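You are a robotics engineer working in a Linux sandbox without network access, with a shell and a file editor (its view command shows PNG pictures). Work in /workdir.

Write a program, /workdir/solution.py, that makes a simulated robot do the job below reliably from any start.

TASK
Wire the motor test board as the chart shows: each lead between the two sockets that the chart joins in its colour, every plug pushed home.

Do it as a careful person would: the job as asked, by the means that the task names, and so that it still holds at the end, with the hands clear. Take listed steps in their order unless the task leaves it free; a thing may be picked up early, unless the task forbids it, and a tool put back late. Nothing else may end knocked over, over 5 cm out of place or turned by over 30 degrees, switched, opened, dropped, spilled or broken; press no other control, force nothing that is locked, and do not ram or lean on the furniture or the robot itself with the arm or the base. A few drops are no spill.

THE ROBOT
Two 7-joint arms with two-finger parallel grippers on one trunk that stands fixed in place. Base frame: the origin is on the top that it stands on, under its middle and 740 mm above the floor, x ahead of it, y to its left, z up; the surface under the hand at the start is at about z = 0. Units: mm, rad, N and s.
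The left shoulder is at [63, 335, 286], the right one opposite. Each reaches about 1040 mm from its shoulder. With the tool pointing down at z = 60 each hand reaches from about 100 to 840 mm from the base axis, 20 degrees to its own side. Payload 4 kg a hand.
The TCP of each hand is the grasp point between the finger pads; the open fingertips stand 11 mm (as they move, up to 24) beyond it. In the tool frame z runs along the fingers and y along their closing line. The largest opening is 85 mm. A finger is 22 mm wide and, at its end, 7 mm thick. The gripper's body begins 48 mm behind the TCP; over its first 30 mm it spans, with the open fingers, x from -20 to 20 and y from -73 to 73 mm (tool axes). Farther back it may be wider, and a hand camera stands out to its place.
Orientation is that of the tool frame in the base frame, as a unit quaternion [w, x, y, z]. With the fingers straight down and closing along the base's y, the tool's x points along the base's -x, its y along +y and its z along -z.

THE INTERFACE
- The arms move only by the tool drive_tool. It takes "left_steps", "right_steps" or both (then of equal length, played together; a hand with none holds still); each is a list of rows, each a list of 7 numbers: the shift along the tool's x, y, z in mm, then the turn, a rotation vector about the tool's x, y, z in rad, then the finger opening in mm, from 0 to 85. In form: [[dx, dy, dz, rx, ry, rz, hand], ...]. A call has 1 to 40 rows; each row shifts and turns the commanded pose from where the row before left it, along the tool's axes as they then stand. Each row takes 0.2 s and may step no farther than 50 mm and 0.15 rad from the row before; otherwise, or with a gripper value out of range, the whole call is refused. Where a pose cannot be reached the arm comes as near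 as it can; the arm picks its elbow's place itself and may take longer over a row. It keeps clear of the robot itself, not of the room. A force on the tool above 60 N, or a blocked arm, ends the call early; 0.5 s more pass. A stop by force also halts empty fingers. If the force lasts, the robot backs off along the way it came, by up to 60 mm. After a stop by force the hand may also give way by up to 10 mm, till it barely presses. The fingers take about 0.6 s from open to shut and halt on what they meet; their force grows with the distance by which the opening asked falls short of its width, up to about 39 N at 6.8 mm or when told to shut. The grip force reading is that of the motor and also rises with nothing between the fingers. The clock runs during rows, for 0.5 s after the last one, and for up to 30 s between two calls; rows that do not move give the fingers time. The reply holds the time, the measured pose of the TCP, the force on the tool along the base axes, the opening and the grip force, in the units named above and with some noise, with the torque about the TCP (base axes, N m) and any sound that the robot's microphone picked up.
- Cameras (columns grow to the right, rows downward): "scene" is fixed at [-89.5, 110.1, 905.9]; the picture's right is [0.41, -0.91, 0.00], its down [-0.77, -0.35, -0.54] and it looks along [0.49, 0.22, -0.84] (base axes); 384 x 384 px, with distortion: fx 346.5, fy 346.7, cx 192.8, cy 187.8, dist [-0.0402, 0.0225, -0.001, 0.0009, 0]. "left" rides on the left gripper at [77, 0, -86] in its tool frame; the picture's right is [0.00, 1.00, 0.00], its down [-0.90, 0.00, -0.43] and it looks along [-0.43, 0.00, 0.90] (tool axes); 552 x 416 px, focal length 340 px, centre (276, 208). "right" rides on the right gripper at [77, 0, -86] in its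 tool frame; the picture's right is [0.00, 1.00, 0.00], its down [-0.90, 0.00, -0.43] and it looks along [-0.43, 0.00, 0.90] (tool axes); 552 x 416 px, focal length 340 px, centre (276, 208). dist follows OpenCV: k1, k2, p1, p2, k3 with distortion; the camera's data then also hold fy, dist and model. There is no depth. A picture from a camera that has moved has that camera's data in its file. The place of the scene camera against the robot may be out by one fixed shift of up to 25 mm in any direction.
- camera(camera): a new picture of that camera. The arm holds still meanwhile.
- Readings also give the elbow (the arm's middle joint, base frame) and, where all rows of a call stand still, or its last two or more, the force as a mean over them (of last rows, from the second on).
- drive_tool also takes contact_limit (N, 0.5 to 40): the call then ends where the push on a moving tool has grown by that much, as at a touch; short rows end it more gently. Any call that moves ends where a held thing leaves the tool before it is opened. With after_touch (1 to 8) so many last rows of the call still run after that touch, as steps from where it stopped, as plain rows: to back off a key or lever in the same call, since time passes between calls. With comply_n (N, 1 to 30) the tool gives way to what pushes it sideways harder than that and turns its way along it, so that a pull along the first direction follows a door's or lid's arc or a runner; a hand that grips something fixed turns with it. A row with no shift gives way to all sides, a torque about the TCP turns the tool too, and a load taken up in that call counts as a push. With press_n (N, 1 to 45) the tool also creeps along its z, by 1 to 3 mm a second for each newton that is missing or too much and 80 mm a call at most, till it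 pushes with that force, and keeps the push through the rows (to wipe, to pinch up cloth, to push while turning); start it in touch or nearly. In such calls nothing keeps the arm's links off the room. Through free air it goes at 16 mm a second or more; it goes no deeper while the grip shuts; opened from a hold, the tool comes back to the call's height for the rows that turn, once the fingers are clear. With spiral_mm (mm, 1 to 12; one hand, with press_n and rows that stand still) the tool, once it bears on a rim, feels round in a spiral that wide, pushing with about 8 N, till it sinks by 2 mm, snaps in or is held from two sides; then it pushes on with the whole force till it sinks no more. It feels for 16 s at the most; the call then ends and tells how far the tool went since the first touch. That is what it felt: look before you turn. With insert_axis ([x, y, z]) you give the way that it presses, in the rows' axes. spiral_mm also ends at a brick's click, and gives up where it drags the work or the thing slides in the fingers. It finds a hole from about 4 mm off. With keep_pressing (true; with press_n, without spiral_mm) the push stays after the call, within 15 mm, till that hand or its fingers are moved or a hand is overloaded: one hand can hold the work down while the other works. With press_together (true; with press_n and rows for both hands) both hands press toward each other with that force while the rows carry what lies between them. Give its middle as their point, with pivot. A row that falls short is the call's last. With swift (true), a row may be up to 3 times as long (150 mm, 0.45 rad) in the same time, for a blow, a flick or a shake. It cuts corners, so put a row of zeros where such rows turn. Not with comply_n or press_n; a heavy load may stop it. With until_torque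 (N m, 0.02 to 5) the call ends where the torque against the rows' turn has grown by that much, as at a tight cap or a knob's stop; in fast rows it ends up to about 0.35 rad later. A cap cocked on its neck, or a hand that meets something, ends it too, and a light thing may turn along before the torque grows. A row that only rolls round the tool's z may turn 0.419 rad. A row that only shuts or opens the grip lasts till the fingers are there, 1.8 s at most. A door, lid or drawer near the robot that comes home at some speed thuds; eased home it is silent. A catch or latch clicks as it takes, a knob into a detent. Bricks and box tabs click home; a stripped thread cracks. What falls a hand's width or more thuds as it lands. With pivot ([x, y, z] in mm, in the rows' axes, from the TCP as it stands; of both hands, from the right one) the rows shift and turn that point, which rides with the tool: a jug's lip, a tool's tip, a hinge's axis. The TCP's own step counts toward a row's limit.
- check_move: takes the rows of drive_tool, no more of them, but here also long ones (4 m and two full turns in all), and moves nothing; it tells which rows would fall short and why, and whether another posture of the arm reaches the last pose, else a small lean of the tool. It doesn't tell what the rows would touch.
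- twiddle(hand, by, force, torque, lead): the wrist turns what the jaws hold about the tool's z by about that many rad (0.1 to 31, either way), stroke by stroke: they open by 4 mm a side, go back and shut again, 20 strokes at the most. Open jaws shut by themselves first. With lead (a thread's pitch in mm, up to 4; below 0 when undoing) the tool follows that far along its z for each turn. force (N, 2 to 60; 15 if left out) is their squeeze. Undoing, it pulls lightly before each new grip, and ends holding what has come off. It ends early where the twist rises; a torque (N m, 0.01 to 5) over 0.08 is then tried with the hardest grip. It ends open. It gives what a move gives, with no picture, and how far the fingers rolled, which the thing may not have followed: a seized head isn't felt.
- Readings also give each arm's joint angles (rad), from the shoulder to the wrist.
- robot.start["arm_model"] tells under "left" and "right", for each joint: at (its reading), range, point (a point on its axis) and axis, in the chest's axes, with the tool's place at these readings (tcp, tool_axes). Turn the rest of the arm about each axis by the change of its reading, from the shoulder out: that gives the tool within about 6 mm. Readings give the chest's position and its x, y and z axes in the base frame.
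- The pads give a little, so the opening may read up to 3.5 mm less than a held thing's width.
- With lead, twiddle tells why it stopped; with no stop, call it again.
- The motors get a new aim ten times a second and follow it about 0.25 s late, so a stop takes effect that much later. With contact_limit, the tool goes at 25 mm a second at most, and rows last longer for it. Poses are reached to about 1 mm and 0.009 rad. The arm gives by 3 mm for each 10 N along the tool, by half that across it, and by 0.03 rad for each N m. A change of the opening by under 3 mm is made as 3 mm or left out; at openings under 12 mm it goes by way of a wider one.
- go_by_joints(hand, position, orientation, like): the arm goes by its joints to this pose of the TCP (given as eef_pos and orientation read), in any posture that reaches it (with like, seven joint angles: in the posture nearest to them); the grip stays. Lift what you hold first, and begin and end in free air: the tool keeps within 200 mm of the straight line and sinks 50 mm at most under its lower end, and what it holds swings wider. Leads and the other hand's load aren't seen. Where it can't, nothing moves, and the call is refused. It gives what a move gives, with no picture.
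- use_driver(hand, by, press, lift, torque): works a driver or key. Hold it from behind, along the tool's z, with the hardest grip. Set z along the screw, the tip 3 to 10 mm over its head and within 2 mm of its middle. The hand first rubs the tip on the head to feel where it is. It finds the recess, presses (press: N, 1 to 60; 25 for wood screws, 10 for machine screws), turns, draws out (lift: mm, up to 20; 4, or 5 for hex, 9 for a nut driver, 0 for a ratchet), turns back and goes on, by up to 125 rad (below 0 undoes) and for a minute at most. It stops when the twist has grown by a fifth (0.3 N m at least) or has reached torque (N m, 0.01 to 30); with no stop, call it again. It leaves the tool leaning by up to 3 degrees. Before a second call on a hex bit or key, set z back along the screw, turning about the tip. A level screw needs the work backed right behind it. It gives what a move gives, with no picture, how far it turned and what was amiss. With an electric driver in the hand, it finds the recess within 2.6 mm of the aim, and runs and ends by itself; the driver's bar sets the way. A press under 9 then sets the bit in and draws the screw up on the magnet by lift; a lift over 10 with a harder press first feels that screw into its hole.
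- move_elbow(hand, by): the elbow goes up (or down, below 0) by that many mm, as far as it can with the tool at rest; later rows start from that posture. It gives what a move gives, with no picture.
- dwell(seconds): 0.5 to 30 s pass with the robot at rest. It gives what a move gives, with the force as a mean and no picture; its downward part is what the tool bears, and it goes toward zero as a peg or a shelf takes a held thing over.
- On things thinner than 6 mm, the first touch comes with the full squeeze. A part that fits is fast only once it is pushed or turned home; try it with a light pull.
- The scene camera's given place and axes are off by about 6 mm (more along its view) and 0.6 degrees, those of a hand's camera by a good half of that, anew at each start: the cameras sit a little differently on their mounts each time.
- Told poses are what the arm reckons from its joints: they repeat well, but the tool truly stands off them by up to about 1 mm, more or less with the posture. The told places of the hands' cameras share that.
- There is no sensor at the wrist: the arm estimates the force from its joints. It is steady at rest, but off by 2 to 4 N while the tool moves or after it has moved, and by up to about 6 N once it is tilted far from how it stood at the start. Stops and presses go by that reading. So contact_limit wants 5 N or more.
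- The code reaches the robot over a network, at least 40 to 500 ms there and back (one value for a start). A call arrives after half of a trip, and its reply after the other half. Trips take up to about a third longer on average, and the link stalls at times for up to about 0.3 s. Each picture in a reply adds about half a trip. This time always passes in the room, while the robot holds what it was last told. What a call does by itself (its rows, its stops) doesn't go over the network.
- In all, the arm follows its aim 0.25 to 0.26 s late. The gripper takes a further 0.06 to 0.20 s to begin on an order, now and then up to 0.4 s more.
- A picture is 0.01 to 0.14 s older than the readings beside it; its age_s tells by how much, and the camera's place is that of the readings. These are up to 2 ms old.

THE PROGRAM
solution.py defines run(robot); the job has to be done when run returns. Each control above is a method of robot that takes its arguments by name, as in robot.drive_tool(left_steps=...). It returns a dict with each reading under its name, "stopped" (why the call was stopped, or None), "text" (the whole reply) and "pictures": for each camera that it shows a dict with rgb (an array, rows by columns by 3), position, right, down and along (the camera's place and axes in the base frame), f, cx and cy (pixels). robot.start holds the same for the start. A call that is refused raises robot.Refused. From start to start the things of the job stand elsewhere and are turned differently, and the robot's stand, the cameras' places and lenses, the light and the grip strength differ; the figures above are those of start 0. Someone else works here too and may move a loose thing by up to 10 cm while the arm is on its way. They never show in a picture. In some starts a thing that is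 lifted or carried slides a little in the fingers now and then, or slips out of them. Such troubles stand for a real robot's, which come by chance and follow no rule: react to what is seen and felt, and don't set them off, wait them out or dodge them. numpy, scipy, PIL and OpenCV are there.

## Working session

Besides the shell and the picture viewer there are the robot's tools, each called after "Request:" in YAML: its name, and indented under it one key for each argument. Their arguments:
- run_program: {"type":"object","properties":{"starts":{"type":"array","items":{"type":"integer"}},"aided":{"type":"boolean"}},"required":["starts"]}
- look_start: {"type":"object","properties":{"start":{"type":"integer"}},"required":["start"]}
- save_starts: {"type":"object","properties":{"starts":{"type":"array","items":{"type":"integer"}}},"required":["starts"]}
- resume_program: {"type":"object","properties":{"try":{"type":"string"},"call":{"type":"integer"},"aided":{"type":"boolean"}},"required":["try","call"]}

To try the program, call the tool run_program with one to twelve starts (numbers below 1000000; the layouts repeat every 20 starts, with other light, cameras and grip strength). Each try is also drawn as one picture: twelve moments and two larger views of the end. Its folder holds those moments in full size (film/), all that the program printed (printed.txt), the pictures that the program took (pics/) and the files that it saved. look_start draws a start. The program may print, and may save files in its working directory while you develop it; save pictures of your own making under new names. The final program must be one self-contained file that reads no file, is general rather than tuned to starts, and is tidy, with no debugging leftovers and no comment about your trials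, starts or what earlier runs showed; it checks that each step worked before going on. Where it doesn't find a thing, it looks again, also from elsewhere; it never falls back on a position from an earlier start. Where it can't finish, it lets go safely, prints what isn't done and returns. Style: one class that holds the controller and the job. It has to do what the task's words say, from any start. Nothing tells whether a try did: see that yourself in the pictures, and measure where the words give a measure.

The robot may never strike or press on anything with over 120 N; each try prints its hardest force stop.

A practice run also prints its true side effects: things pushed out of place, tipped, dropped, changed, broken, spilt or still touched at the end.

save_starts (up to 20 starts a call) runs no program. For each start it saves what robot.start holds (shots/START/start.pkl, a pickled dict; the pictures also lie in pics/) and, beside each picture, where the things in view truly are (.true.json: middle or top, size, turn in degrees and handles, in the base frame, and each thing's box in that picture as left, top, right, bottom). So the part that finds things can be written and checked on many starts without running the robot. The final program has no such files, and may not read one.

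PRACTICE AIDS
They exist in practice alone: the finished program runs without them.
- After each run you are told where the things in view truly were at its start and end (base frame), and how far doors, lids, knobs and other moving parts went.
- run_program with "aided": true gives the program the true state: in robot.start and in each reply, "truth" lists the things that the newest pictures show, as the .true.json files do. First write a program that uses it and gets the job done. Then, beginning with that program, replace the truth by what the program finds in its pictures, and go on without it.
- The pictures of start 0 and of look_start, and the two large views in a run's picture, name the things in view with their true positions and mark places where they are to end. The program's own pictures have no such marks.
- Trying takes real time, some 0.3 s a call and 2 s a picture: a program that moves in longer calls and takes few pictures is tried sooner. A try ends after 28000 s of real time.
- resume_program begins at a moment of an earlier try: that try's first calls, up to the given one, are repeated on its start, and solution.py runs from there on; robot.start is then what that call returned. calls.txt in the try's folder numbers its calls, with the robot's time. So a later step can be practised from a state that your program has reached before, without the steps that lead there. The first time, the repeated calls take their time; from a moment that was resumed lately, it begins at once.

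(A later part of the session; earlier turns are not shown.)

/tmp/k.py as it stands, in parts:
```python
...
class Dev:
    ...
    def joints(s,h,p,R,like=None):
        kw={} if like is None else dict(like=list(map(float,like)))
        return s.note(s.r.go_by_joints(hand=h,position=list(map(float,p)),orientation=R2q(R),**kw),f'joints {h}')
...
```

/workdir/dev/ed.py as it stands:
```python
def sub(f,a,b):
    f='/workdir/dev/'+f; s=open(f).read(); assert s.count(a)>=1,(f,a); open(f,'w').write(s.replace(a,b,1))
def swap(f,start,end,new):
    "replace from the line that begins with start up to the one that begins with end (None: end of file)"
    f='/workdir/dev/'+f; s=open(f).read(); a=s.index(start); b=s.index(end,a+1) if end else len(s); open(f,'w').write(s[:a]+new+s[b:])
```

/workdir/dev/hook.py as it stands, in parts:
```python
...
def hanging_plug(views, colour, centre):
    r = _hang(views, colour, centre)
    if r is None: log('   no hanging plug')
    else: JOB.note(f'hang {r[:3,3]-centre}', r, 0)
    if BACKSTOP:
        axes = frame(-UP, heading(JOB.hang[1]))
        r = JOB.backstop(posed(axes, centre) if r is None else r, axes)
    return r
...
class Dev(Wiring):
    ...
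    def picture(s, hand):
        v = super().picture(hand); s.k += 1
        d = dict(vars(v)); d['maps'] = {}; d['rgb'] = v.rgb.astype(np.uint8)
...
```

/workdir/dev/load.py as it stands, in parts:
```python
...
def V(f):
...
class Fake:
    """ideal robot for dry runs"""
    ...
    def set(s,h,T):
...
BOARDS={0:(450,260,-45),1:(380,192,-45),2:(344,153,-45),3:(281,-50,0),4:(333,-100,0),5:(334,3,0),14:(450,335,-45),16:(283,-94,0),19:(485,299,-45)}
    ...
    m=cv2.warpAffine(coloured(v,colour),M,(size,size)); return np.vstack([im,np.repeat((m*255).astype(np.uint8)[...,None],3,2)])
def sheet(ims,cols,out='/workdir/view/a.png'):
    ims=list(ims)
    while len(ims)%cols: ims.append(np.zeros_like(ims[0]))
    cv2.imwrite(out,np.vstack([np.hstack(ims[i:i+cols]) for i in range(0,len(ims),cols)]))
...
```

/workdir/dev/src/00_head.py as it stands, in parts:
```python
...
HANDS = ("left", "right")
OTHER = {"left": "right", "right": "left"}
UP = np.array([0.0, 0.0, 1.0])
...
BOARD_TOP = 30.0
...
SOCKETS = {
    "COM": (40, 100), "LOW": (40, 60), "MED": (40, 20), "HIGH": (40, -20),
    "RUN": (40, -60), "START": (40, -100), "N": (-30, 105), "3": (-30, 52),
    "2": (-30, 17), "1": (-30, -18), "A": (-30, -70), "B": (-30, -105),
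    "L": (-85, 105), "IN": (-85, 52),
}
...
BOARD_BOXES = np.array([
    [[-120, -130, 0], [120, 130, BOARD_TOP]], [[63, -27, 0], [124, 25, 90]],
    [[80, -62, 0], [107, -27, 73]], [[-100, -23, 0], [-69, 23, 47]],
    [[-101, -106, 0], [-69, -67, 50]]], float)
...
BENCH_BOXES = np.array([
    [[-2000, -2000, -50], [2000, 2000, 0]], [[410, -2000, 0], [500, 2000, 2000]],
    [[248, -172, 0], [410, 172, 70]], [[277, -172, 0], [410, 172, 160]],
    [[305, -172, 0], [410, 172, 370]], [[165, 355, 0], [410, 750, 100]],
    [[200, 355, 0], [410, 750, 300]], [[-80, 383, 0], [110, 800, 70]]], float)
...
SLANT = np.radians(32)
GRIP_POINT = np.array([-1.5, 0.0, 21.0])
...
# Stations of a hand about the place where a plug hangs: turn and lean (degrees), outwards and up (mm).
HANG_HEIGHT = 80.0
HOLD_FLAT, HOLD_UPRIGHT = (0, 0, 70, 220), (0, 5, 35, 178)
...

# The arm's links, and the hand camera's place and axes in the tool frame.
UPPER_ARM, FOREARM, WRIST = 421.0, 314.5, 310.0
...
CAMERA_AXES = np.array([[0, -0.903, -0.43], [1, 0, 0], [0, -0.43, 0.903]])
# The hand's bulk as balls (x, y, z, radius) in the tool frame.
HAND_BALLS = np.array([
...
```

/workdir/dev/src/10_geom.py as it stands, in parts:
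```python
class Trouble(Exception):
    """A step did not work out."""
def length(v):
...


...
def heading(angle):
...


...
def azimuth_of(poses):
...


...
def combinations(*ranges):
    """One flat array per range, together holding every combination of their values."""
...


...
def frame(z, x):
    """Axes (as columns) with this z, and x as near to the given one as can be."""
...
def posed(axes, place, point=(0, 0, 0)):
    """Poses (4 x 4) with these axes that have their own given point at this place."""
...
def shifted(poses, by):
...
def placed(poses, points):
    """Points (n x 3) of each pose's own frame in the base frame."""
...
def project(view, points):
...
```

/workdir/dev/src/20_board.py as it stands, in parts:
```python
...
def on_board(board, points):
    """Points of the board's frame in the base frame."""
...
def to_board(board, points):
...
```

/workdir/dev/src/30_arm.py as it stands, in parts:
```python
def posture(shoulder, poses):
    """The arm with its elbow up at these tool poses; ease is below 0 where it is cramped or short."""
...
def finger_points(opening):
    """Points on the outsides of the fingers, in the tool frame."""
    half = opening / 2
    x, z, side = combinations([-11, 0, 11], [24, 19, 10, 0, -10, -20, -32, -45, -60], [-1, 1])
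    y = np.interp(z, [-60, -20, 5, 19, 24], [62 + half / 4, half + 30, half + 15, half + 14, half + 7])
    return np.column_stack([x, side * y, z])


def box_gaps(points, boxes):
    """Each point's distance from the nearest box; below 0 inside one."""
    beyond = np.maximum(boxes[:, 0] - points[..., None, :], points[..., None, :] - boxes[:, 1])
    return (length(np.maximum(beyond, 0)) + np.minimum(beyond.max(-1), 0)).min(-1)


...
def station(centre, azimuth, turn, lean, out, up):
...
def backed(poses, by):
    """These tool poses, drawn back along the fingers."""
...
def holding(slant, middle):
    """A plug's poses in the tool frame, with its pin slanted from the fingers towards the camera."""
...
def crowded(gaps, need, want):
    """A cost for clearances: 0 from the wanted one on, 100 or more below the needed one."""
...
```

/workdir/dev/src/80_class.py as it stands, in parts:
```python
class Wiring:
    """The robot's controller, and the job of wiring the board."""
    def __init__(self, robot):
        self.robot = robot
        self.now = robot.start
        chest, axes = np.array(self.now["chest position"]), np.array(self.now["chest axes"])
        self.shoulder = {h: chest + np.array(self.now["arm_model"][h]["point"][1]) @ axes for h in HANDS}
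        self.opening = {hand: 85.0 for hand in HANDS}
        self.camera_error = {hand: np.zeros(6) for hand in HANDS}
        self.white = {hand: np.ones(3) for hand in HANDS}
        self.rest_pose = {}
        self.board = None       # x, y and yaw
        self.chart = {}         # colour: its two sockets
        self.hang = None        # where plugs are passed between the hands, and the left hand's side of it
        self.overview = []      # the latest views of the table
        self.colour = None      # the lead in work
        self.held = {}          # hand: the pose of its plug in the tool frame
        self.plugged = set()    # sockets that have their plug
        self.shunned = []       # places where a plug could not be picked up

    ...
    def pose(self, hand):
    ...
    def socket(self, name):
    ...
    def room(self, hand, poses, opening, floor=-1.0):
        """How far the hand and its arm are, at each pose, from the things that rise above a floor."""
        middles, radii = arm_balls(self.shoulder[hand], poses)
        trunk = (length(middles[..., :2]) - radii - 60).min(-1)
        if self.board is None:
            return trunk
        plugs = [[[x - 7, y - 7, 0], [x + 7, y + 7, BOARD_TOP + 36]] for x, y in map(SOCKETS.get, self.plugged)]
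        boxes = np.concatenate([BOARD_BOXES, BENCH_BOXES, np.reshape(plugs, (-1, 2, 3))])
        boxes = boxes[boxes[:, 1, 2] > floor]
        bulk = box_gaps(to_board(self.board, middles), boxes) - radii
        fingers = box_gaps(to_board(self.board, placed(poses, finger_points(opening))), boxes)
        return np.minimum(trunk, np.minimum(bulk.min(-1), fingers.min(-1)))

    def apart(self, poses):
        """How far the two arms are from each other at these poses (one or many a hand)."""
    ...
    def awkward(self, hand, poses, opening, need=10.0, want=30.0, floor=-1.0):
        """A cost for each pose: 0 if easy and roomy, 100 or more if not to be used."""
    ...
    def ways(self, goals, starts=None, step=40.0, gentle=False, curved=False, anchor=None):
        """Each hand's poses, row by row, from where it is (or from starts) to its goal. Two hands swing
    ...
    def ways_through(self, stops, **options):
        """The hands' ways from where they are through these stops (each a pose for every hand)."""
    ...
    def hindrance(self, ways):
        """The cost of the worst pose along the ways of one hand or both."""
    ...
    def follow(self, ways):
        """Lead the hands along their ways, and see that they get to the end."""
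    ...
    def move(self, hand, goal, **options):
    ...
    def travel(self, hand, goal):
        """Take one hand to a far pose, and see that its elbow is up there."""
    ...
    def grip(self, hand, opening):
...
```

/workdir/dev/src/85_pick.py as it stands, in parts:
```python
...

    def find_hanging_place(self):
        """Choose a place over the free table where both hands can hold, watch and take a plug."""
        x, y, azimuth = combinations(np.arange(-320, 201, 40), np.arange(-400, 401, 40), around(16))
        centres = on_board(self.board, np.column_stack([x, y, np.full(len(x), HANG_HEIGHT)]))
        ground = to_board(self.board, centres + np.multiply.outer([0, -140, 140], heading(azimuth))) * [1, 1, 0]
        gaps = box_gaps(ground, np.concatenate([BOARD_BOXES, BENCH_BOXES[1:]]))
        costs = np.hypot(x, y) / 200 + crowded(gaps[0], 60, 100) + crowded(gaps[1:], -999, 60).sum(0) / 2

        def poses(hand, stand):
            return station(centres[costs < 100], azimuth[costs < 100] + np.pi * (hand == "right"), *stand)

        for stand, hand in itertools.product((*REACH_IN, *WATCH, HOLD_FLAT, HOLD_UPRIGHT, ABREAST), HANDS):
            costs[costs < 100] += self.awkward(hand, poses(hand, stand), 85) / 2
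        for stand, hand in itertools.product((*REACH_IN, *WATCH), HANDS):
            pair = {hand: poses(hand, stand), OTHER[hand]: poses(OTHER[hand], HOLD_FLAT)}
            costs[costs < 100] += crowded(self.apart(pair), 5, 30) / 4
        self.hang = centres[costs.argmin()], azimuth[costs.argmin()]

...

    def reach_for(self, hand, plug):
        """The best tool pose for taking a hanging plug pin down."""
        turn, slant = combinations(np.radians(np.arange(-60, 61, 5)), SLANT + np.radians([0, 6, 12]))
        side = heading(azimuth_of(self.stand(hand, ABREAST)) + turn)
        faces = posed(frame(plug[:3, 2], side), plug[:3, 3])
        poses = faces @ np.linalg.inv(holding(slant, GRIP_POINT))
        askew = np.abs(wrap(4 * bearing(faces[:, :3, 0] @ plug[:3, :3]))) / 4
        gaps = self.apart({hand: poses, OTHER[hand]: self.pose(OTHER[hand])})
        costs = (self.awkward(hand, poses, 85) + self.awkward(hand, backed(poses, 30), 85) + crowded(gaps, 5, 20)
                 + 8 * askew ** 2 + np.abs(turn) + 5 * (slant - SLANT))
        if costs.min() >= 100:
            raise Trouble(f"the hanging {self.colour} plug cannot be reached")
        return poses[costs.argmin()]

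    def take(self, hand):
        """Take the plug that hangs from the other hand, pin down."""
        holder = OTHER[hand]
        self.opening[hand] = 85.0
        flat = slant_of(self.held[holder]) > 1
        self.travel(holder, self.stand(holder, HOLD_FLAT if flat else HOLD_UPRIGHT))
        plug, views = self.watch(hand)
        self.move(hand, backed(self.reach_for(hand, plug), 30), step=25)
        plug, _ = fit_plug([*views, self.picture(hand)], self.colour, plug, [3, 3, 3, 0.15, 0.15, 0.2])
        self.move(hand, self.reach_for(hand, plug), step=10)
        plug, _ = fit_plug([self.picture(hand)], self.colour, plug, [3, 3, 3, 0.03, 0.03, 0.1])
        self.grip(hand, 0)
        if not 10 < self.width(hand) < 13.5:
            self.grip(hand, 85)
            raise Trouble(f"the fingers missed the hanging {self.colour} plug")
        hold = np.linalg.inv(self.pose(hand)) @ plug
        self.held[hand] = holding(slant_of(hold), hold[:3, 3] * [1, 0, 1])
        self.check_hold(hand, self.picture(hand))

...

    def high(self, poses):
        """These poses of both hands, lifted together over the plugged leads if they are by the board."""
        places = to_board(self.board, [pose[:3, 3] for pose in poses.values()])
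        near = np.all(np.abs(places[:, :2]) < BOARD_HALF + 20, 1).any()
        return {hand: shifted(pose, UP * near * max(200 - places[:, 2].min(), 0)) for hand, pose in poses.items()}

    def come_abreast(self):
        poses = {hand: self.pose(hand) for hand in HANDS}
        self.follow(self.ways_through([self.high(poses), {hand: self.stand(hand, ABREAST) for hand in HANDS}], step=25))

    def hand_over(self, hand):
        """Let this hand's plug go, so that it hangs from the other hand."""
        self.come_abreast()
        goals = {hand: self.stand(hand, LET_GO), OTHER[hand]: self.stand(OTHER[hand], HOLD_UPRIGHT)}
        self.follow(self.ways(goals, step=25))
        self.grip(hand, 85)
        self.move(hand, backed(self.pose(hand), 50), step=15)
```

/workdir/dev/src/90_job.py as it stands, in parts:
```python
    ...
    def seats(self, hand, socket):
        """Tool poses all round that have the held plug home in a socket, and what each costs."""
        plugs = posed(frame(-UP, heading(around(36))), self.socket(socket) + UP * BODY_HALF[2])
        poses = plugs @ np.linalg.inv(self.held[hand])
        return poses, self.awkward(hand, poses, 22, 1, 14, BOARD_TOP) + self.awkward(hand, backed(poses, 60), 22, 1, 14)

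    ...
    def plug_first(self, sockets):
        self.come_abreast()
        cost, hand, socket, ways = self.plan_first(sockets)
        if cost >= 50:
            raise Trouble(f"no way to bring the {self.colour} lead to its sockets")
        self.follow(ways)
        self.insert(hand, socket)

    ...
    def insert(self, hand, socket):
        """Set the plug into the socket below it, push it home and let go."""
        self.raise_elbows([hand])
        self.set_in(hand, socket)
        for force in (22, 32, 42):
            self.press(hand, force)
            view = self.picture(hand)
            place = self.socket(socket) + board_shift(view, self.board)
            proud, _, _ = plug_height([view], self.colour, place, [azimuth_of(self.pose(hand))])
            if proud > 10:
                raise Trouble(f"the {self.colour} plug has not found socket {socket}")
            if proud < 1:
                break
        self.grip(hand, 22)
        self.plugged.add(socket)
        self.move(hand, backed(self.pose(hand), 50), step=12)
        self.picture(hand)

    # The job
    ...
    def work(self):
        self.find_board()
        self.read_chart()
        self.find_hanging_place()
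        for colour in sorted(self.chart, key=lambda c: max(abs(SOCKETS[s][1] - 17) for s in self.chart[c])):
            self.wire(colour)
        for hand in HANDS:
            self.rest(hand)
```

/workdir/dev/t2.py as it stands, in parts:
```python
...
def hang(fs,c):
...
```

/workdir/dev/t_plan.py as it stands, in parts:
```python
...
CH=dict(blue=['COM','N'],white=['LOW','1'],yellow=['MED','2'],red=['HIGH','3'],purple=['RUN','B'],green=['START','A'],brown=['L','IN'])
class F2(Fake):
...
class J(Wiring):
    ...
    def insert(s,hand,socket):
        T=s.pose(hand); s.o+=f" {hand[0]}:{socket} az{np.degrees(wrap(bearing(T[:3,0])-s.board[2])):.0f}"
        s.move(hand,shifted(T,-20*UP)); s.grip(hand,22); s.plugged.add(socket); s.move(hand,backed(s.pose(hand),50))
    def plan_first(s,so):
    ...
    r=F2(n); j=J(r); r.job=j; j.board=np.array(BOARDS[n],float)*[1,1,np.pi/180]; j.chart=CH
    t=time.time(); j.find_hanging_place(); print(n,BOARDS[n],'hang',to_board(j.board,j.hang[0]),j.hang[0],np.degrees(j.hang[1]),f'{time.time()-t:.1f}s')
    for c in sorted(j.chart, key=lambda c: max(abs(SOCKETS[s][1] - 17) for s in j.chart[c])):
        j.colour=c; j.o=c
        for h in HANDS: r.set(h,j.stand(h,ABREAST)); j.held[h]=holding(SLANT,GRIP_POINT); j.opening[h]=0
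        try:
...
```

```bash
cd /workdir/dev; python - <<'E'
from ed import *
swap('src/00_head.py','HANG_HEIGHT = ','# The arm','''HOLD_FLAT, HOLD_UPRIGHT = (0, 15, 66, 212), (0, 10, 38, 166)
ABREAST, LET_GO = (0, 25, 70, 110), (0, 40, 65, 45)
WATCH = ((18, 35, 88, 87), (-18, 35, 88, 87))
REACH_IN = ((15, 32, 12, 18), (-15, 32, 12, 18), (0, 45, 15, 15))

''')
sub('src/80_class.py',"self.hang = None        # where plugs are passed between the hands, and the left hand's side of it","self.hang = {}          # hand: where a plug hangs for it to take, and from which side it comes")
swap('src/85_pick.py','    def find_hanging_place(','    def reach_for(','''    def hanging_place(self, taker):
        """A roomy place for a plug to hang where this hand can watch and take it, and the hand's side of it."""
        side = np.radians(np.arange(45, 136, 15)) + np.pi * (taker == "right")
        x, y, z, azimuth = combinations(np.arange(-200, 201, 40), np.arange(-360, 361, 40), [130, 170, 210], side)
        centres = on_board(self.board, np.column_stack([x, y, z]))
        ground = to_board(self.board, centres - np.multiply.outer([0, 1.3, 2], heading(azimuth) * z[:, None]))
        gaps = box_gaps(ground * [1, 1, 0], np.concatenate([BOARD_BOXES, BENCH_BOXES[1:]]))
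        costs = np.hypot(x, y) / 500 + crowded(gaps, -999, 70).sum(0) / 2 + 100 * ((gaps[0] < 70) & (z < 200))

        def poses(hand, stand):
            return station(centres[costs < 100], azimuth[costs < 100] + np.pi * (hand != taker), *stand)

        holder, takes = OTHER[taker], (*REACH_IN, *WATCH, LET_GO)
        for hand, stand in [(taker, s) for s in (*takes, ABREAST)] + [(holder, s) for s in (HOLD_FLAT, HOLD_UPRIGHT, ABREAST)]:
            costs[costs < 100] += self.awkward(hand, poses(hand, stand), 85, 15, 50)
        for stand in takes:
            pair = {taker: poses(taker, stand), holder: poses(holder, HOLD_UPRIGHT)}
            costs[costs < 100] += crowded(self.apart(pair), 5, 30)
        return centres[costs.argmin()], azimuth[costs.argmin()]

    def stand(self, hand, stand, taker):
        centre, azimuth = self.hang[taker]
        return station(centre, azimuth + np.pi * (hand != taker), *stand)

    def watch(self, hand):
        """Look at the hanging plug from two sides in turn till it is still; gives its pose and the last views."""
        views, last = [], None
        for stand in WATCH * 7:
            self.travel(hand, self.stand(hand, stand, hand))
            views = [*views[-1:], self.picture(hand)]
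            plug = hanging_plug(views, self.colour, self.hang[hand][0]) if len(views) == 2 else None
            if plug is not None and last is not None and length(plug[:3, 3] - last[:3, 3]) < 2:
                return plug, views
            last = plug
        raise Trouble(f"no {self.colour} plug is seen to hang still")

''')
sub('src/85_pick.py','azimuth_of(self.stand(hand, ABREAST))','self.hang[hand][1]')
sub('src/85_pick.py','HOLD_FLAT if flat else HOLD_UPRIGHT))','HOLD_FLAT if flat else HOLD_UPRIGHT, hand))')
swap('src/85_pick.py','    def high(',None,'''    def high(self, poses):
        """These poses of both hands, lifted together so that they clear the plugged leads."""
        lowest = min(pose[2, 3] for pose in poses.values())
        return {hand: shifted(pose, UP * max(200 - lowest, 0)) for hand, pose in poses.items()}

    def come_abreast(self, taker):
        stops = [self.high({hand: self.pose(hand) for hand in HANDS}),
                 {hand: self.stand(hand, ABREAST, taker) for hand in HANDS}]
        self.follow(self.ways_through(stops[max(self.pose(hand)[2, 3] for hand in HANDS) > 250:], step=25))

    def hand_over(self, hand):
        """Let this hand's plug go, so that it hangs from the other hand."""
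        self.come_abreast(hand)
        goals = {hand: self.stand(hand, LET_GO, hand), OTHER[hand]: self.stand(OTHER[hand], HOLD_UPRIGHT, hand)}
        self.follow(self.ways(goals, step=25))
        self.grip(hand, 85)
        self.move(hand, backed(self.pose(hand), 50), step=15)
''')
sub('src/90_job.py','        self.come_abreast()\n','        self.come_abreast(list(self.held)[-1])\n')
sub('src/90_job.py','        self.find_hanging_place()\n','        self.hang = {hand: self.hanging_place(hand) for hand in HANDS}\n')
sub('hook.py','heading(JOB.hang[1])','heading(JOB.hang[OTHER[next(iter(JOB.held))]][1])')
sub('t_plan.py',"j.find_hanging_place(); print(n,BOARDS[n],'hang',to_board(j.board,j.hang[0]),j.hang[0],np.degrees(j.hang[1]),f'{time.time()-t:.1f}s')","j.hang={h:j.hanging_place(h) for h in HANDS}; print(n,BOARDS[n],'hang',[(to_board(j.board,c).round(),c.round()[:2],round(np.degrees(a))) for c,a in j.hang.values()],f'{time.time()-t:.1f}s')")
sub('t_plan.py',"        for h in HANDS: r.set(h,j.stand(h,ABREAST)); j.held[h]=holding(SLANT,GRIP_POINT); j.opening[h]=0","        j.held={}; tk=HANDS[len(j.plugged)//2%2]\n        for h in (OTHER[tk],tk): r.set(h,j.stand(h,ABREAST,tk)); j.held[h]=holding(SLANT,GRIP_POINT); j.opening[h]=0")
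E
python t_plan.py 3 19 2 4 > /tmp/a.txt & python t_plan.py 0 1 5 14 > /tmp/b.txt; wait; cat /tmp/a.txt /tmp/b.txt | sed 's/array//g; s/wait\[[^]]*\]//' | cut -c1-150
```

```text
3 (281, -50, 0) hang [(([   0., -200.,  210.]), ([ 281., -250.]), 60), (([  0., 200., 210.]), ([281., 150.]), 300)] 2.1s
0 (450, 260, -45) hang [(([  80., -200.,  210.]), ([365.,  62.]), 75), (([  -0., -200.,  210.]), ([309., 119.]), 285)] 2.0sTraceback (most recent call last):
  File "/workdir/dev/t_plan.py", line 23, in <module>
    j.advance(); j.advance()
    ~~~~~~~~~^^
  File "/workdir/solution.py", line 1240, in advance
  File "/workdir/solution.py", line 1151, in plug_first
    rise = np.sqrt(140 ** 2 - length(self.socket(socket) - anchor) ** 2)
    ^^^^^^^^^^^^^^^^^^^^^^^^^^^^^^^^^^^^^^
  File "/workdir/solution.py", line 1093, in come_abreast
    self.follow(self.ways(goals, step=25))
                                  ^^^^^^^^
TypeError: slice indices must be integers or None or have an __index__ method
Traceback (most recent call last):
  File "/workdir/dev/t_plan.py", line 23, in <module>
    j.advance(); j.advance()
    ~~~~~~~~~^^
  File "/workdir/solution.py", line 1240, in advance
  File "/workdir/solution.py", line 1151, in plug_first
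    rise = np.sqrt(140 ** 2 - length(self.socket(socket) - anchor) ** 2)
    ^^^^^^^^^^^^^^^^^^^^^^^^^^^^^^^^^^^^^^
  File "/workdir/solution.py", line 1093, in come_abreast
    self.follow(self.ways(goals, step=25))
                                  ^^^^^^^^
TypeError: slice indices must be integers or None or have an __index__ method
```

```bash
cd /workdir/dev; python - <<'E'
from ed import *
swap('src/85_pick.py','        lowest = min(pose','    def hand_over(','''        highest = max(pose[2, 3] for pose in poses.values())
        return {hand: shifted(pose, UP * max(250 - highest, 0)) for hand, pose in poses.items()}

    def come_abreast(self, taker):
        stops = [self.high({hand: self.pose(hand) for hand in HANDS}),
                 {hand: self.stand(hand, ABREAST, taker) for hand in HANDS}]
        self.follow(self.ways_through(stops, step=25))

''')
E
python t_plan.py 3 19 2 4 > /tmp/a.txt & python t_plan.py 0 1 5 14 > /tmp/b.txt; wait; cat /tmp/a.txt /tmp/b.txt | sed 's/array//g; s/wait\[[^]]*\]//' | awk '/hang/{printf "\n%s\n", $0; next}{printf "%s |", $0}' | sed 's/ n[0-9]* [0-9]*s  az[-0-9]*//g; s/  */ /g'
```

```text
3 (281, -50, 0) hang [(([ 0., -200., 210.]), ([ 281., -250.]), 60), (([ 0., 200., 210.]), ([281., 150.]), 300)] 2.2s
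 yellow c4.0 r:MED az150 TROUBLE no free way for the right hand | red c5.9 r:HIGH az-180 l:3 az60 | white c2.4 r:1 az-50 l:LOW az70 | blue c3.0 r:N az-60 l:COM az50 | brown c4.0 l:IN az40 r:L az90 | green c3.2 r:START az-60 l:A az70 | purple c7.2 l:B az-10 r:RUN az160 |
19 (485, 299, -45) hang [(([ 80., -200., 210.]), ([400., 101.]), 75), (([ -0., -200., 210.]), ([344., 158.]), 285)] 1.9s
 yellow c3.9 r:2 az-55 l:MED az125 | red c64.7 TROUBLE no way to bring the red lead to its sockets | white c2.8 r:1 az-35 l:LOW az115 | blue c6.5 l:COM az-175 r:N az-65 | brown c3.4 l:L az-175 r:IN az-65 | green c1.9 l:A az105 r:START az-35 | purple c5.7 r:B az-25 l:RUN az165 |
2 (344, 153, -45) hang [(([ 40., -200., 210.]), ([231., -17.]), 45), (([ 0., 0., 210.]), ([344., 153.]), 285)] 1.9s
 yellow c3.4 r:MED az-165 l:2 az95 | red c6.8 r:3 az15 l:HIGH az-125 | white c2.9 l:LOW az75 r:1 az-105 | blue c2.2 l:N az125 r:COM az-15 | brown c2.9 l:L az95 r:IN az-105 | green c2.6 l:A az75 r:START az-25 | purple c81.2 TROUBLE no way to bring the purple lead to its sockets |
4 (333, -100, 0) hang [(([ 0., -200., 170.]), ([ 333., -300.]), 75), (([ 0., 200., 210.]), ([333., 100.]), 300)] 2.6s
 yellow c4.6 r:MED az170 l:2 az70 | red c5.4 r:3 az150 TROUBLE no free way for the right hand | white c2.0 r:1 az-50 l:LOW az70 | blue c2.7 l:N az60 r:COM az20 | brown c3.6 l:IN az10 r:L az100 | green c2.5 l:A az70 r:START az-50 | purple c61.7 TROUBLE no way to bring the purple lead to its sockets |
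0 (450, 260, -45) hang [(([ 80., -200., 210.]), ([365., 62.]), 75), (([ -0., -200., 210.]), ([309., 119.]), 285)] 2.1s
 yellow c4.1 r:2 az-45 l:MED az155 | red c63.7 TROUBLE no way to bring the red lead to its sockets | white c2.7 r:1 az-35 l:LOW az85 | blue c3.8 r:N az-65 l:COM az95 | brown c3.8 r:IN az-65 l:L az115 | green c2.0 l:A az85 r:START az-35 | purple c6.9 r:B az-15 l:RUN az165 |
1 (380, 192, -45) hang [(([ 80., -200., 210.]), ([295., -6.]), 75), (([-200., 40., 170.]), ([267., 362.]), 285)] 2.0s
 yellow c4.8 r:2 az-35 l:MED az125 | red c68.1 TROUBLE no way to bring the red lead to its sockets | white c3.0 r:1 az-15 l:LOW az75 | blue c2.5 l:N az145 r:COM az-15 | brown c3.4 r:IN az5 l:L az125 | green c2.3 l:A az95 r:START az-25 | purple c8.5 l:B az-15 r:RUN az175 |
5 (334, 3, 0) hang [(([ 0., -200., 210.]), ([ 334., -197.]), 60), (([-40., 200., 210.]), ([294., 203.]), 300)] 2.5s
 yellow c3.6 r:MED az170 TROUBLE no free way for the right hand | red c3.6 l:HIGH az-170 TROUBLE no free way for the left hand | white c1.6 r:1 az-70 l:LOW az50 | blue c2.8 r:N az-0 l:COM az60 | brown c3.3 l:L az10 r:IN az-70 | green c2.6 l:A az70 r:START az-50 | purple c4.6 r:RUN az160 l:B az-10 |
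14 (450, 335, -45) hang [(([ 120., -200., 210.]), ([393., 109.]), 75), (([ -0., -200., 210.]), ([309., 194.]), 285)] 1.9s
 yellow c4.0 r:2 az-55 l:MED az125 | red c64.8 TROUBLE no way to bring the red lead to its sockets | white c2.7 r:1 az-35 l:LOW az85 | blue c8.3 l:COM az-15 TROUBLE no way to bring the blue plug to N | brown c5.8 l:L az15 TROUBLE no way to bring the brown plug to IN | green c2.0 l:A az85 r:START az-35 | purple c6.2 r:B az-35 l:RUN az165 |
```

```bash
cd /workdir/dev; python - <<'E'
from load import *
r=Fake(5); j=Wiring(r); j.board=np.array([334,3,0.])
az=np.radians(np.arange(-180,180,15)); print(' '*9,' '.join(f'{a:4.0f}' for a in np.degrees(az)))
for name in ('MED','HIGH','RUN','LOW','3','2','1','B','A'):
  for full in (0,1):
    j.plugged=set(SOCKETS)-{name} if full else set()
    P=posed(frame(-UP, heading(az)), j.socket(name) + UP * 14)@np.linalg.inv(holding(SLANT,GRIP_POINT))
    print(f'{name:5s}{full:3d} ',' '.join(f'{min(g,99):4.0f}' for g in j.room('left',P,20,30)))
for n in (3,5,0,19,2):
  j.board=np.array(BOARDS[n],float)*[1,1,np.pi/180]
  for h in HANDS:
    P=posed(frame(-UP, heading(az+j.board[2])), j.socket('HIGH') + UP * 14)@np.linalg.inv(holding(SLANT,GRIP_POINT))
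    print(f'{n:3d} {h:5s}',' '.join(f'{100*g:4.0f}' for g in posture(j.shoulder[h],P).ease))
E
```

```text
          -180 -165 -150 -135 -120 -105  -90  -75  -60  -45  -30  -15    0   15   30   45   60   75   90  105  120  135  150  165
MED    0    13    9    5    1   -5  -13  -21  -24  -24  -24  -16  -16  -23  -24  -24  -22  -13   -6   -2   -2    1    4    8   13
MED    1     5    3   -2   -2   -5  -13  -21  -24  -24  -24  -16  -16  -23  -24  -24  -22  -13   -6   -5   -4   -2   -2   -2    3
HIGH   0    13   12    7    4   -1   -2   -4   -8  -15  -24  -24  -24  -23  -16  -18  -24  -24  -24  -21  -13   -5    1    5    9
HIGH   1     5    3   -2   -2   -2   -4   -5   -8  -15  -24  -24  -24  -23  -16  -18  -24  -24  -24  -21  -13   -5   -2   -2    3
RUN    0    18   23   24   21   16   15    9    4   -3   -7   -7   -5  -11  -15   -7   -9   -6   -6  -13  -13   -4    4   13   15
RUN    1     5    3   -2   -2   -2   -4   -5   -4   -3   -7   -7   -5  -11  -15   -7   -9   -6   -6  -13  -13   -4   -2   -2    3
LOW    0    19   17   13    4   -4  -13  -11   -4    3  -10   -7  -14   -9   -2    6   16   18   22   26   30   35   33   28   24
LOW    1     5    3   -2   -2   -4  -13  -11   -4   -2  -10   -7  -14   -9   -2   -2   -2   -2   -4   -5   -4   -2   -2   -2    3
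3      0    19   20   19   19   20   18   16   19   17   -7  -14  -14    4   21   17   22   35   31   27   24   25   24   19   16
3      1     1   -2   -2   -3   -7   -9   -9   -9   -7   -7  -14  -14    1    3    3    2    2    6    8    6    2    2    3    3
2      0    12   12   13    9    9   10   14   14   15   11   -1  -14  -14    3   16   14   15   14   15   11    9    9   10   12
2      1     1   -2   -2   -3   -7   -9   -9   -9   -7   -3   -2  -14  -14   -2   -2   -3   -7   -9   -9   -9   -7   -3   -2   -2
1      0    12   10   10    9    9   12   15   14   15   14   10    2  -14  -14    0   14   15   14   14   10    9    9   13   12
1      1     1    3    2    1    2    6    7    6    2    1    2    2  -14  -14   -2   -3   -7   -9   -9   -9   -7   -3   -2   -2
B      0     1    0    6    6    8   13   15   14   16   20   24   28   26    4   -9  -14    4   14   12    8    6    7   11   10
B      1     1    0    4    6    8   13   15   14   12    8    4    3    1   -2   -9  -14   -7   -9   -9   -9   -7   -3   -2   -2
A      0     5    3   11    7    6    8   12   14   15   17   21   22    4  -11  -14  -14   10   14   15   13    7    6    8   10
A      1     1   -2   -2   -3   -7   -9   -9   -9   -7   -3   -2   -2    1  -11  -14  -14    2    6    7    6    2    1    2    3
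  3 left    33   50   67   58   45   35   28   23   21   22   26   32   41   53   66   56   39   24   12   -8  -72  -32    9   19
  3 right    2  -11  -40  -83  -42  -12    1   16   32   46   59   70   69   63   59   57   58   62   69   71   60   47   32   17
  5 left    24   39   56   69   56   44   35   29   25   24   26   31   39   49   61   65   48   32   18   10  -36  -71   -9   13
  5 right   21   12  -28  -83  -30   11   21   33   49   65   66   55   45   38   34   32   34   38   45   54   66   65   49   34
  0 left     2  -39  -80  -30    4   17   32   48   62   74   62   53   46   42   41   43   47   54   64   73   60   45   30   15
  0 right   -4   11   26   41   28    6  -13  -15    3   24   43   29   13   -2  -15  -27  -36  -43  -46  -47  -44  -38  -29  -17
 19 left    15  -11  -67  -47    8   18   29   44   60   71   58   48   40   35   33   33   37   43   52   63   70   54   38   25
 19 right  -21   -6   10   24   37   15   -2   -3   12   34   26   11   -4  -19  -33  -44  -54  -60  -64  -64  -61  -55  -46  -34
  2 left   -62  -64  -18   -6    9   24   39   53   65   73   66   60   57   57   60   65   73   66   54   40   25   10   -5  -17
  2 right   41   56   55   36   18    4  -16  -60   -2   11   27   46   63   48   35   23   14    7    3    2    5   10   18   29
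```

```bash
cd /workdir/dev; python - <<'E'
from load import *
# finger outline in a held view: draw candidate points on the x=+11 face
v=V(glob.glob('/workdir/runs/011_start3/v0083*')[0]); T=v.pose[v.hand]
k=3; im=cv2.resize(np.clip(v.rgb*1.0,0,255).astype(np.uint8)[190:416,90:462,::-1],None,fx=k,fy=k,interpolation=cv2.INTER_CUBIC)
im=(255*(im/255.)**0.55).astype(np.uint8)
for z in (24,19,10,0,-10,-20,-32,-45):
    for y in (6,13,20,27,34,41,48,55):
        p=(project(v,placed(T,np.array([[11,y,z]])))[0]+.5-[90,190])*k
        cv2.circle(im,tuple(p.astype(int).tolist()),2,(0,255,255),-1)
    cv2.putText(im,str(z),tuple((p+[8,0]).astype(int).tolist()),0,.45,(0,255,255),1)
cv2.imwrite('/workdir/view/a.png',im)
E
```

```text
(no output)
```

View /workdir/view/a.png

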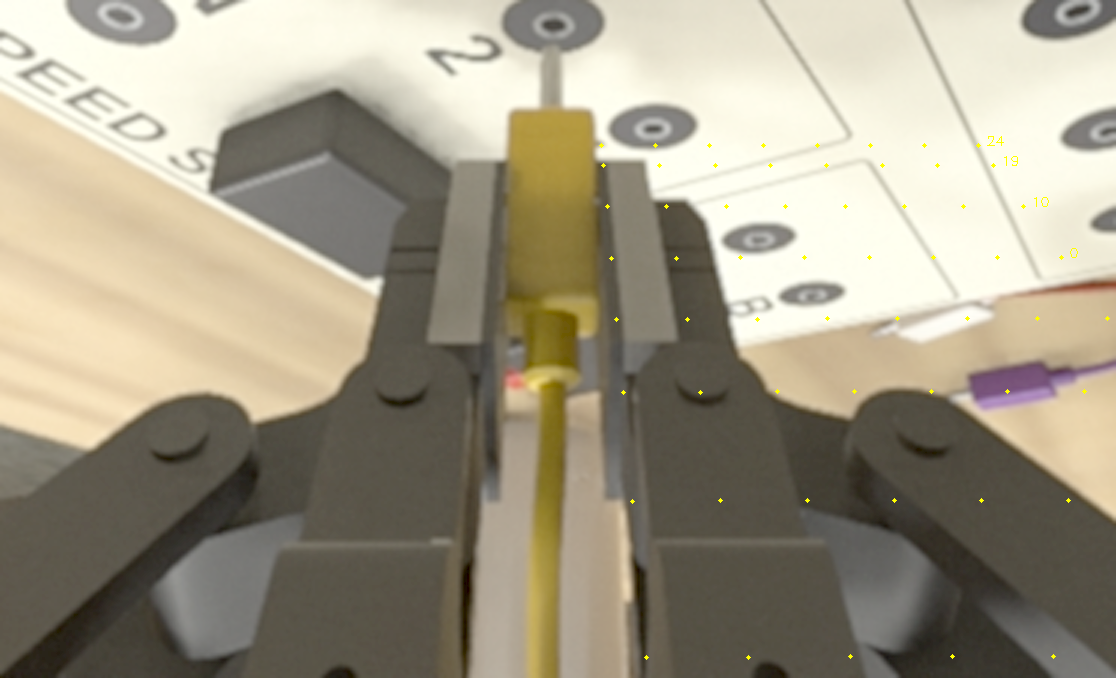

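```bash
cd /workdir/dev; python - <<'E'
from ed import *
sub('src/00_head.py','# The hand\'s bulk','''# Corners on the outside of a finger: half its width, how far behind the pad's face, and z.
FINGER_CORNERS = np.array([[11, 7, 24], [11, 7, 8], [8, 14, 17], [8, 14, 4], [8, 15, -9], [8, 22, -19], [19, 10, -22],
                           [13, 40, -21], [13, 47, -28], [19, 18, -40], [13, 53, -45], [13, 56, -62]], float)
# The hand's bulk''')
swap('src/30_arm.py','    half = opening / 2','def box_gaps','''    corners = FINGER_CORNERS + np.outer(np.interp(FINGER_CORNERS[:, 2], [-70, -30], [0.1, 0.5]), [0, opening, 0])
    return np.concatenate([corners * [x, y, 1] for x in (-1, 0, 1) for y in (-1, 1)])


''')
sub('src/80_class.py','''        plugs = [[[x - 7, y - 7, 0], [x + 7, y + 7, BOARD_TOP + 36]] for x, y in map(SOCKETS.get, self.plugged)]
''','''        plugs = [[[x - half, y - half, 0], [x + half, y + half, BOARD_TOP + height]]
                 for x, y in map(SOCKETS.get, self.plugged) for half, height in ((7, 28), (3, 40))]
''')
sub('src/90_job.py','self.awkward(hand, poses, 22, 1, 14, BOARD_TOP) + self.awkward(hand, backed(poses, 60), 22, 1, 14)','sum(self.awkward(hand, backed(poses, by), 19, 1, 14, BOARD_TOP) for by in (0, 60))')
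sub('src/90_job.py','''        self.grip(hand, 22)
        self.plugged.add(socket)
        self.move(hand, backed(self.pose(hand), 50), step=12)
        self.picture(hand)
''','''        self.grip(hand, 19)
        self.plugged.add(socket)
        self.move(hand, backed(self.pose(hand), 60), step=12)
        self.picture(hand)
        self.move(hand, backed(self.pose(hand), 90), step=25)
''')
sub('t_plan.py',"s.move(hand,shifted(T,-20*UP)); s.grip(hand,22); s.plugged.add(socket); s.move(hand,backed(s.pose(hand),50))","s.move(hand,shifted(T,-22*UP)); s.grip(hand,19); s.plugged.add(socket); s.move(hand,backed(s.pose(hand),150)); s.o+=f' e{posture(s.shoulder[hand],s.pose(hand)).ease:.1f}'")
sub('t_plan.py',"sorted(j.chart, key=lambda c: max(abs(SOCKETS[s][1] - 17) for s in j.chart[c]))","'red yellow purple white green blue brown'.split()")
E
cat > plan.sh <<'E'
python t_plan.py 3 19 2 4 > /tmp/a.txt & python t_plan.py 0 1 5 14 > /tmp/b.txt; wait; cat /tmp/a.txt /tmp/b.txt | sed 's/array//g; s/wait\[[^]]*\]//' | awk '/hang/{printf "\n%s:", $1; next}{printf "%s |", $0}' | sed 's/ n[0-9]* [0-9]*s  az[-0-9]*//g; s/  */ /g; s/ e0.[1-9]//g'
E
sh plan.sh
```

```text
3: red c3.8 r:HIGH az150 l:3 az50 | yellow c7.3 r:2 az-70 l:MED az170 | purple c5.0 r:B az-20 l:RUN az-120 | white c2.2 r:1 az-40 l:LOW az70 | green c2.6 l:A az70 r:START az-50 | blue c2.8 r:N az-10 l:COM az40 | brown c4.0 l:IN az40 r:L az80 e-0.0 |
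19: red c63.7 TROUBLE no way to bring the red lead to its sockets | yellow c4.2 r:2 az-45 l:MED az125 | purple c4.1 r:B az-25 l:RUN az-95 | white c2.5 r:1 az-35 l:LOW az115 | green c2.0 l:A az105 r:START az-35 | blue c61.2 TROUBLE no way to bring the blue lead to its sockets | brown c2.8 l:L az155 r:IN az-55 |
2: red c2.6 r:HIGH az-165 l:3 az105 | yellow c68.3 TROUBLE no way to bring the yellow lead to its sockets | purple c3.6 r:RUN az-125 TROUBLE no way to bring the purple plug to B | white c2.5 r:1 az-25 l:LOW az65 | green c4.4 l:START az15 r:A az5 | blue c2.0 l:N az125 r:COM az-15 | brown c3.5 l:L az65 r:IN az-105 |
4: red c5.6 l:3 az10 r:HIGH az150 | yellow c57.8 TROUBLE no way to bring the yellow lead to its sockets | purple c3.5 l:B az70 r:RUN az-80 | white c2.1 r:1 az-40 l:LOW az80 | green c2.2 l:A az70 r:START az-50 | blue c2.5 l:N az60 r:COM az20 e-0.1 | brown c3.5 l:IN az10 r:L az100 |
0: red c6.3 r:3 az-65 l:HIGH az155 | yellow c60.3 TROUBLE no way to bring the yellow lead to its sockets | purple c4.1 r:B az-25 l:RUN az-95 | white c2.5 r:1 az-45 l:LOW az75 e-0.0 | green c2.0 l:A az105 r:START az-35 | blue c3.8 r:N az-65 l:COM az95 | brown c2.5 l:L az165 r:IN az-45 |
1: red c7.1 r:3 az5 l:HIGH az145 | yellow c4.5 r:2 az-35 l:MED az125 | purple c4.2 r:B az-15 l:RUN az-95 | white c2.6 r:1 az-35 l:LOW az85 | green c2.3 l:A az95 r:START az-35 | blue c2.3 l:N az145 r:COM az-15 | brown c3.3 r:IN az5 l:L az125 |
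5: red c5.3 r:3 az-90 l:HIGH az-130 | yellow c5.0 l:2 az-100 TROUBLE no free way for the left hand | purple c4.1 r:B az-60 l:RUN az-100 e-0.1 | white c1.6 r:1 az-70 l:LOW az80 | green c2.3 l:A az80 r:START az-40 | blue c2.6 r:N az-70 l:COM az40 | brown c3.3 l:L az-10 r:IN az-60 |
14: red c5.3 r:3 az-55 l:HIGH az165 | yellow c4.2 r:2 az-45 l:MED az125 | purple c4.3 r:B az-25 l:RUN az-75 | white c2.1 r:1 az-45 l:LOW az95 | green c2.0 l:A az105 r:START az-35 | blue c5.5 l:COM az155 TROUBLE no way to bring the blue plug to N | brown c3.2 l:L az155 r:IN az-55 |
```

```bash
cd /workdir/dev; cat > t_why.py <<'E'
exec(open('t_plan.py').read().split('for n in map')[0])
def why(s,ways):
    o=''
    for h,w in ways.items():
        a=posture(s.shoulder[h],w); i=a.ease.argmin(); o+=f" {h[0]} ease{a.ease[i]:.2f}@{i}/{len(w)} q{a.joints[i,3:].round(1)} room{s.room(h,w,12,30).min():.0f} az{np.degrees(azimuth_of(w[0])):.0f}>{np.degrees(azimuth_of(w[-1])):.0f}"
    g=s.apart({h:ways.get(h,s.pose(h)) for h in HANDS}); return o+f" apart{g.min():.0f}@{g.argmin()}"
for n,c,pl,tk in ((19,'red','','left'),(19,'blue','3 2 1 MED HIGH LOW','right'),(2,'yellow','3 HIGH','right'),(4,'yellow','3 HIGH','right'),(0,'yellow','3 HIGH','right')):
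    r=F2(n); j=J(r); r.job=j; j.board=np.array(BOARDS[n],float)*[1,1,np.pi/180]; j.chart=CH; j.hang={h:j.hanging_place(h) for h in HANDS}; j.colour=c; j.plugged=set(pl.split()); j.o=''
    for h in (OTHER[tk],tk): r.set(h,j.stand(h,ABREAST,tk)); j.held[h]=holding(SLANT,GRIP_POINT); j.opening[h]=0
    L=[]; j.hindrance=lambda ways: (L.append((Wiring.hindrance(j,ways),why(j,ways))),L[-1][0])[1]
    j.plan_first(CH[c]); print(n,c,len(L))
    for x in sorted(L)[:3]: print('   %.0f'%x[0],x[1])
E
python t_why.py
```

```text
19 red 4
   1  r ease0.16@13/20 q[ 0.8 -0.6  1.2 -1.8] room7 az180>180 l ease0.32@0/20 q[ 1.3 -0.   1.5 -2.7] room74 az180>90 apart55@13
   1  r ease0.17@17/24 q[ 0.8 -0.6  1.2 -1.8] room7 az180>180 l ease0.31@17/24 q[ 1.1 -0.2  1.5 -0.9] room54 az180>60 apart31@17
   1  r ease0.16@15/22 q[ 0.8 -0.6  1.2 -1.8] room7 az180>180 l ease0.18@15/22 q[ 1.  -0.4  1.7 -0.8] room69 az180>60 apart51@15
19 blue 1
   0  l ease0.28@15/22 q[ 1.  -0.4  1.6 -0.9] room22 az180>70 r ease0.23@21/22 q[ 1.3 -0.3  0.5 -2.6] room34 az180>-140 apart97@15
2 yellow 7
   1  l ease0.09@0/21 q[ 1.4  0.   1.5 -2.9] room6 az180>80 r ease0.33@20/21 q[ 1.9 -0.3  0.6 -2.1] room57 az180>-160 apart75@14
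   1  l ease0.09@0/21 q[ 1.4  0.   1.5 -2.9] room6 az180>80 r ease0.40@20/21 q[ 1.8 -0.3  0.7 -2. ] room63 az180>-160 apart62@14
   1  l ease0.09@0/22 q[ 1.4  0.   1.5 -2.9] room6 az180>80 r ease0.31@21/22 q[ 1.9 -0.4  0.6 -1.9] room53 az180>-160 apart79@18
4 yellow 64
   136  l ease-0.06@23/30 q[ 0.7 -0.   2.  -0. ] room17 az-180>-60 r ease-0.09@0/30 q[1.4 0.  1.4 3.1] room20 az-180>-0 apart-1@16
   136  l ease0.11@19/20 q[2.1 1.4 0.4 1. ] room10 az-180>160 r ease-0.09@0/20 q[1.4 0.  1.4 3.1] room41 az-180>-80 apart75@13
   136  l ease0.11@22/23 q[2.1 1.4 0.4 1. ] room10 az-180>160 r ease-0.09@0/23 q[1.4 0.  1.4 3.1] room32 az-180>-50 apart81@16
0 yellow 5
   0  l ease0.16@0/17 q[ 1.7  0.   1.3 -2.8] room9 az180>110 r ease0.35@10/17 q[ 1.2 -0.2  1.1 -2.5] room42 az180>-160 apart54@10
   0  l ease0.16@0/18 q[ 1.7  0.   1.3 -2.8] room9 az180>110 r ease0.26@17/18 q[ 1.7 -0.8  0.6 -1.7] room59 az180>-160 apart55@11
   0  l ease0.16@0/18 q[ 1.7  0.   1.3 -2.8] room9 az180>110 r ease0.37@11/18 q[ 1.2 -0.2  1.1 -2.4] room57 az180>-160 apart45@11
```

```bash
cd /workdir/dev; sed -i 's/^    L=\[\]; j.hind/    j.now=r.now; L=[]; j.hind/' t_why.py; sed -i 's/^        try:/        j.now=r.now\n        try:/' t_plan.py; python t_why.py
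```

```text
19 red 76
   122  l ease0.36@10/18 q[ 1.3 -0.4  1.6 -0.8] room37 az75>70 r ease-0.05@3/18 q[1.7 0.1 0.7 3. ] room40 az-105>-170 apart92@10
   123  r ease-0.05@3/18 q[1.7 0.1 0.7 3. ] room7 az-105>180 l ease0.18@11/18 q[ 1.  -0.4  1.7 -0.8] room69 az75>60 apart51@11
   123  r ease-0.05@3/18 q[1.7 0.1 0.7 3. ] room7 az-105>180 l ease0.51@11/18 q[ 1.4 -0.5  1.4 -1.1] room74 az75>90 apart55@11
19 blue 39
   108  l ease-0.02@16/26 q[0.8 0.2 1.9 0.3] room14 az105>-50 r ease0.25@25/26 q[1.2 0.4 0.5 2.5] room33 az-75>-110 apart24@19
   109  l ease0.01@15/27 q[0.9 0.1 1.9 0.2] room13 az105>-60 r ease-0.02@20/27 q[1.1 0.1 0.7 3. ] room44 az-75>-120 apart11@20
   119  l ease-0.04@15/28 q[0.9 0.1 2.  0.2] room13 az105>-60 r ease-0.03@20/28 q[1.2 0.1 0.7 3. ] room23 az-75>-120 apart28@20
2 yellow 52
   126  l ease-0.06@6/24 q[ 2.3 -0.1  0.7 -3. ] room21 az105>-130 r ease0.12@16/24 q[0.7 0.3 1.6 1.5] room42 az-75>-40 apart53@16
   129  l ease0.29@17/18 q[ 2.2 -0.9  0.7 -0.6] room6 az105>80 r ease-0.07@6/18 q[1.9 0.1 0.6 3. ] room40 az-75>-160 apart88@11
   133  l ease-0.08@6/23 q[ 2.3 -0.   0.7 -3. ] room21 az105>-130 r ease0.15@16/23 q[0.8 0.5 1.6 1.3] room36 az-75>-40 apart55@16
4 yellow 64
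   105  r ease-0.01@9/22 q[2.2 0.1 0.5 3. ] room13 az-60>180 l ease0.19@15/22 q[ 0.9 -0.2  1.6 -1.2] room34 az120>30 apart81@15
   106  r ease-0.01@9/22 q[2.2 0.1 0.5 3. ] room13 az-60>180 l ease0.07@15/22 q[ 0.6 -0.2  1.8 -0.7] room31 az120>-0 apart80@15
   106  r ease0.43@15/16 q[2.  0.6 0.9 0.6] room16 az-60>-40 l ease-0.01@2/16 q[ 2.2 -0.1  0.8 -3. ] room26 az120>170 apart81@9
0 yellow 36
   115  l ease0.32@0/18 q[ 2.1 -0.4  1.1 -1.8] room6 az105>80 r ease-0.03@6/18 q[1.8 0.1 0.6 3. ] room59 az-75>-160 apart88@11
   116  l ease0.32@1/18 q[ 2.1 -0.5  1.1 -1.7] room9 az105>110 r ease-0.04@6/18 q[1.8 0.1 0.6 3. ] room59 az-75>-160 apart55@11
   117  l ease0.17@18/19 q[ 2.3 -1.6  0.5 -0.6] room14 az105>130 r ease-0.04@7/19 q[ 1.7 -0.1  0.6 -3. ] room48 az-75>-170 apart27@12
```

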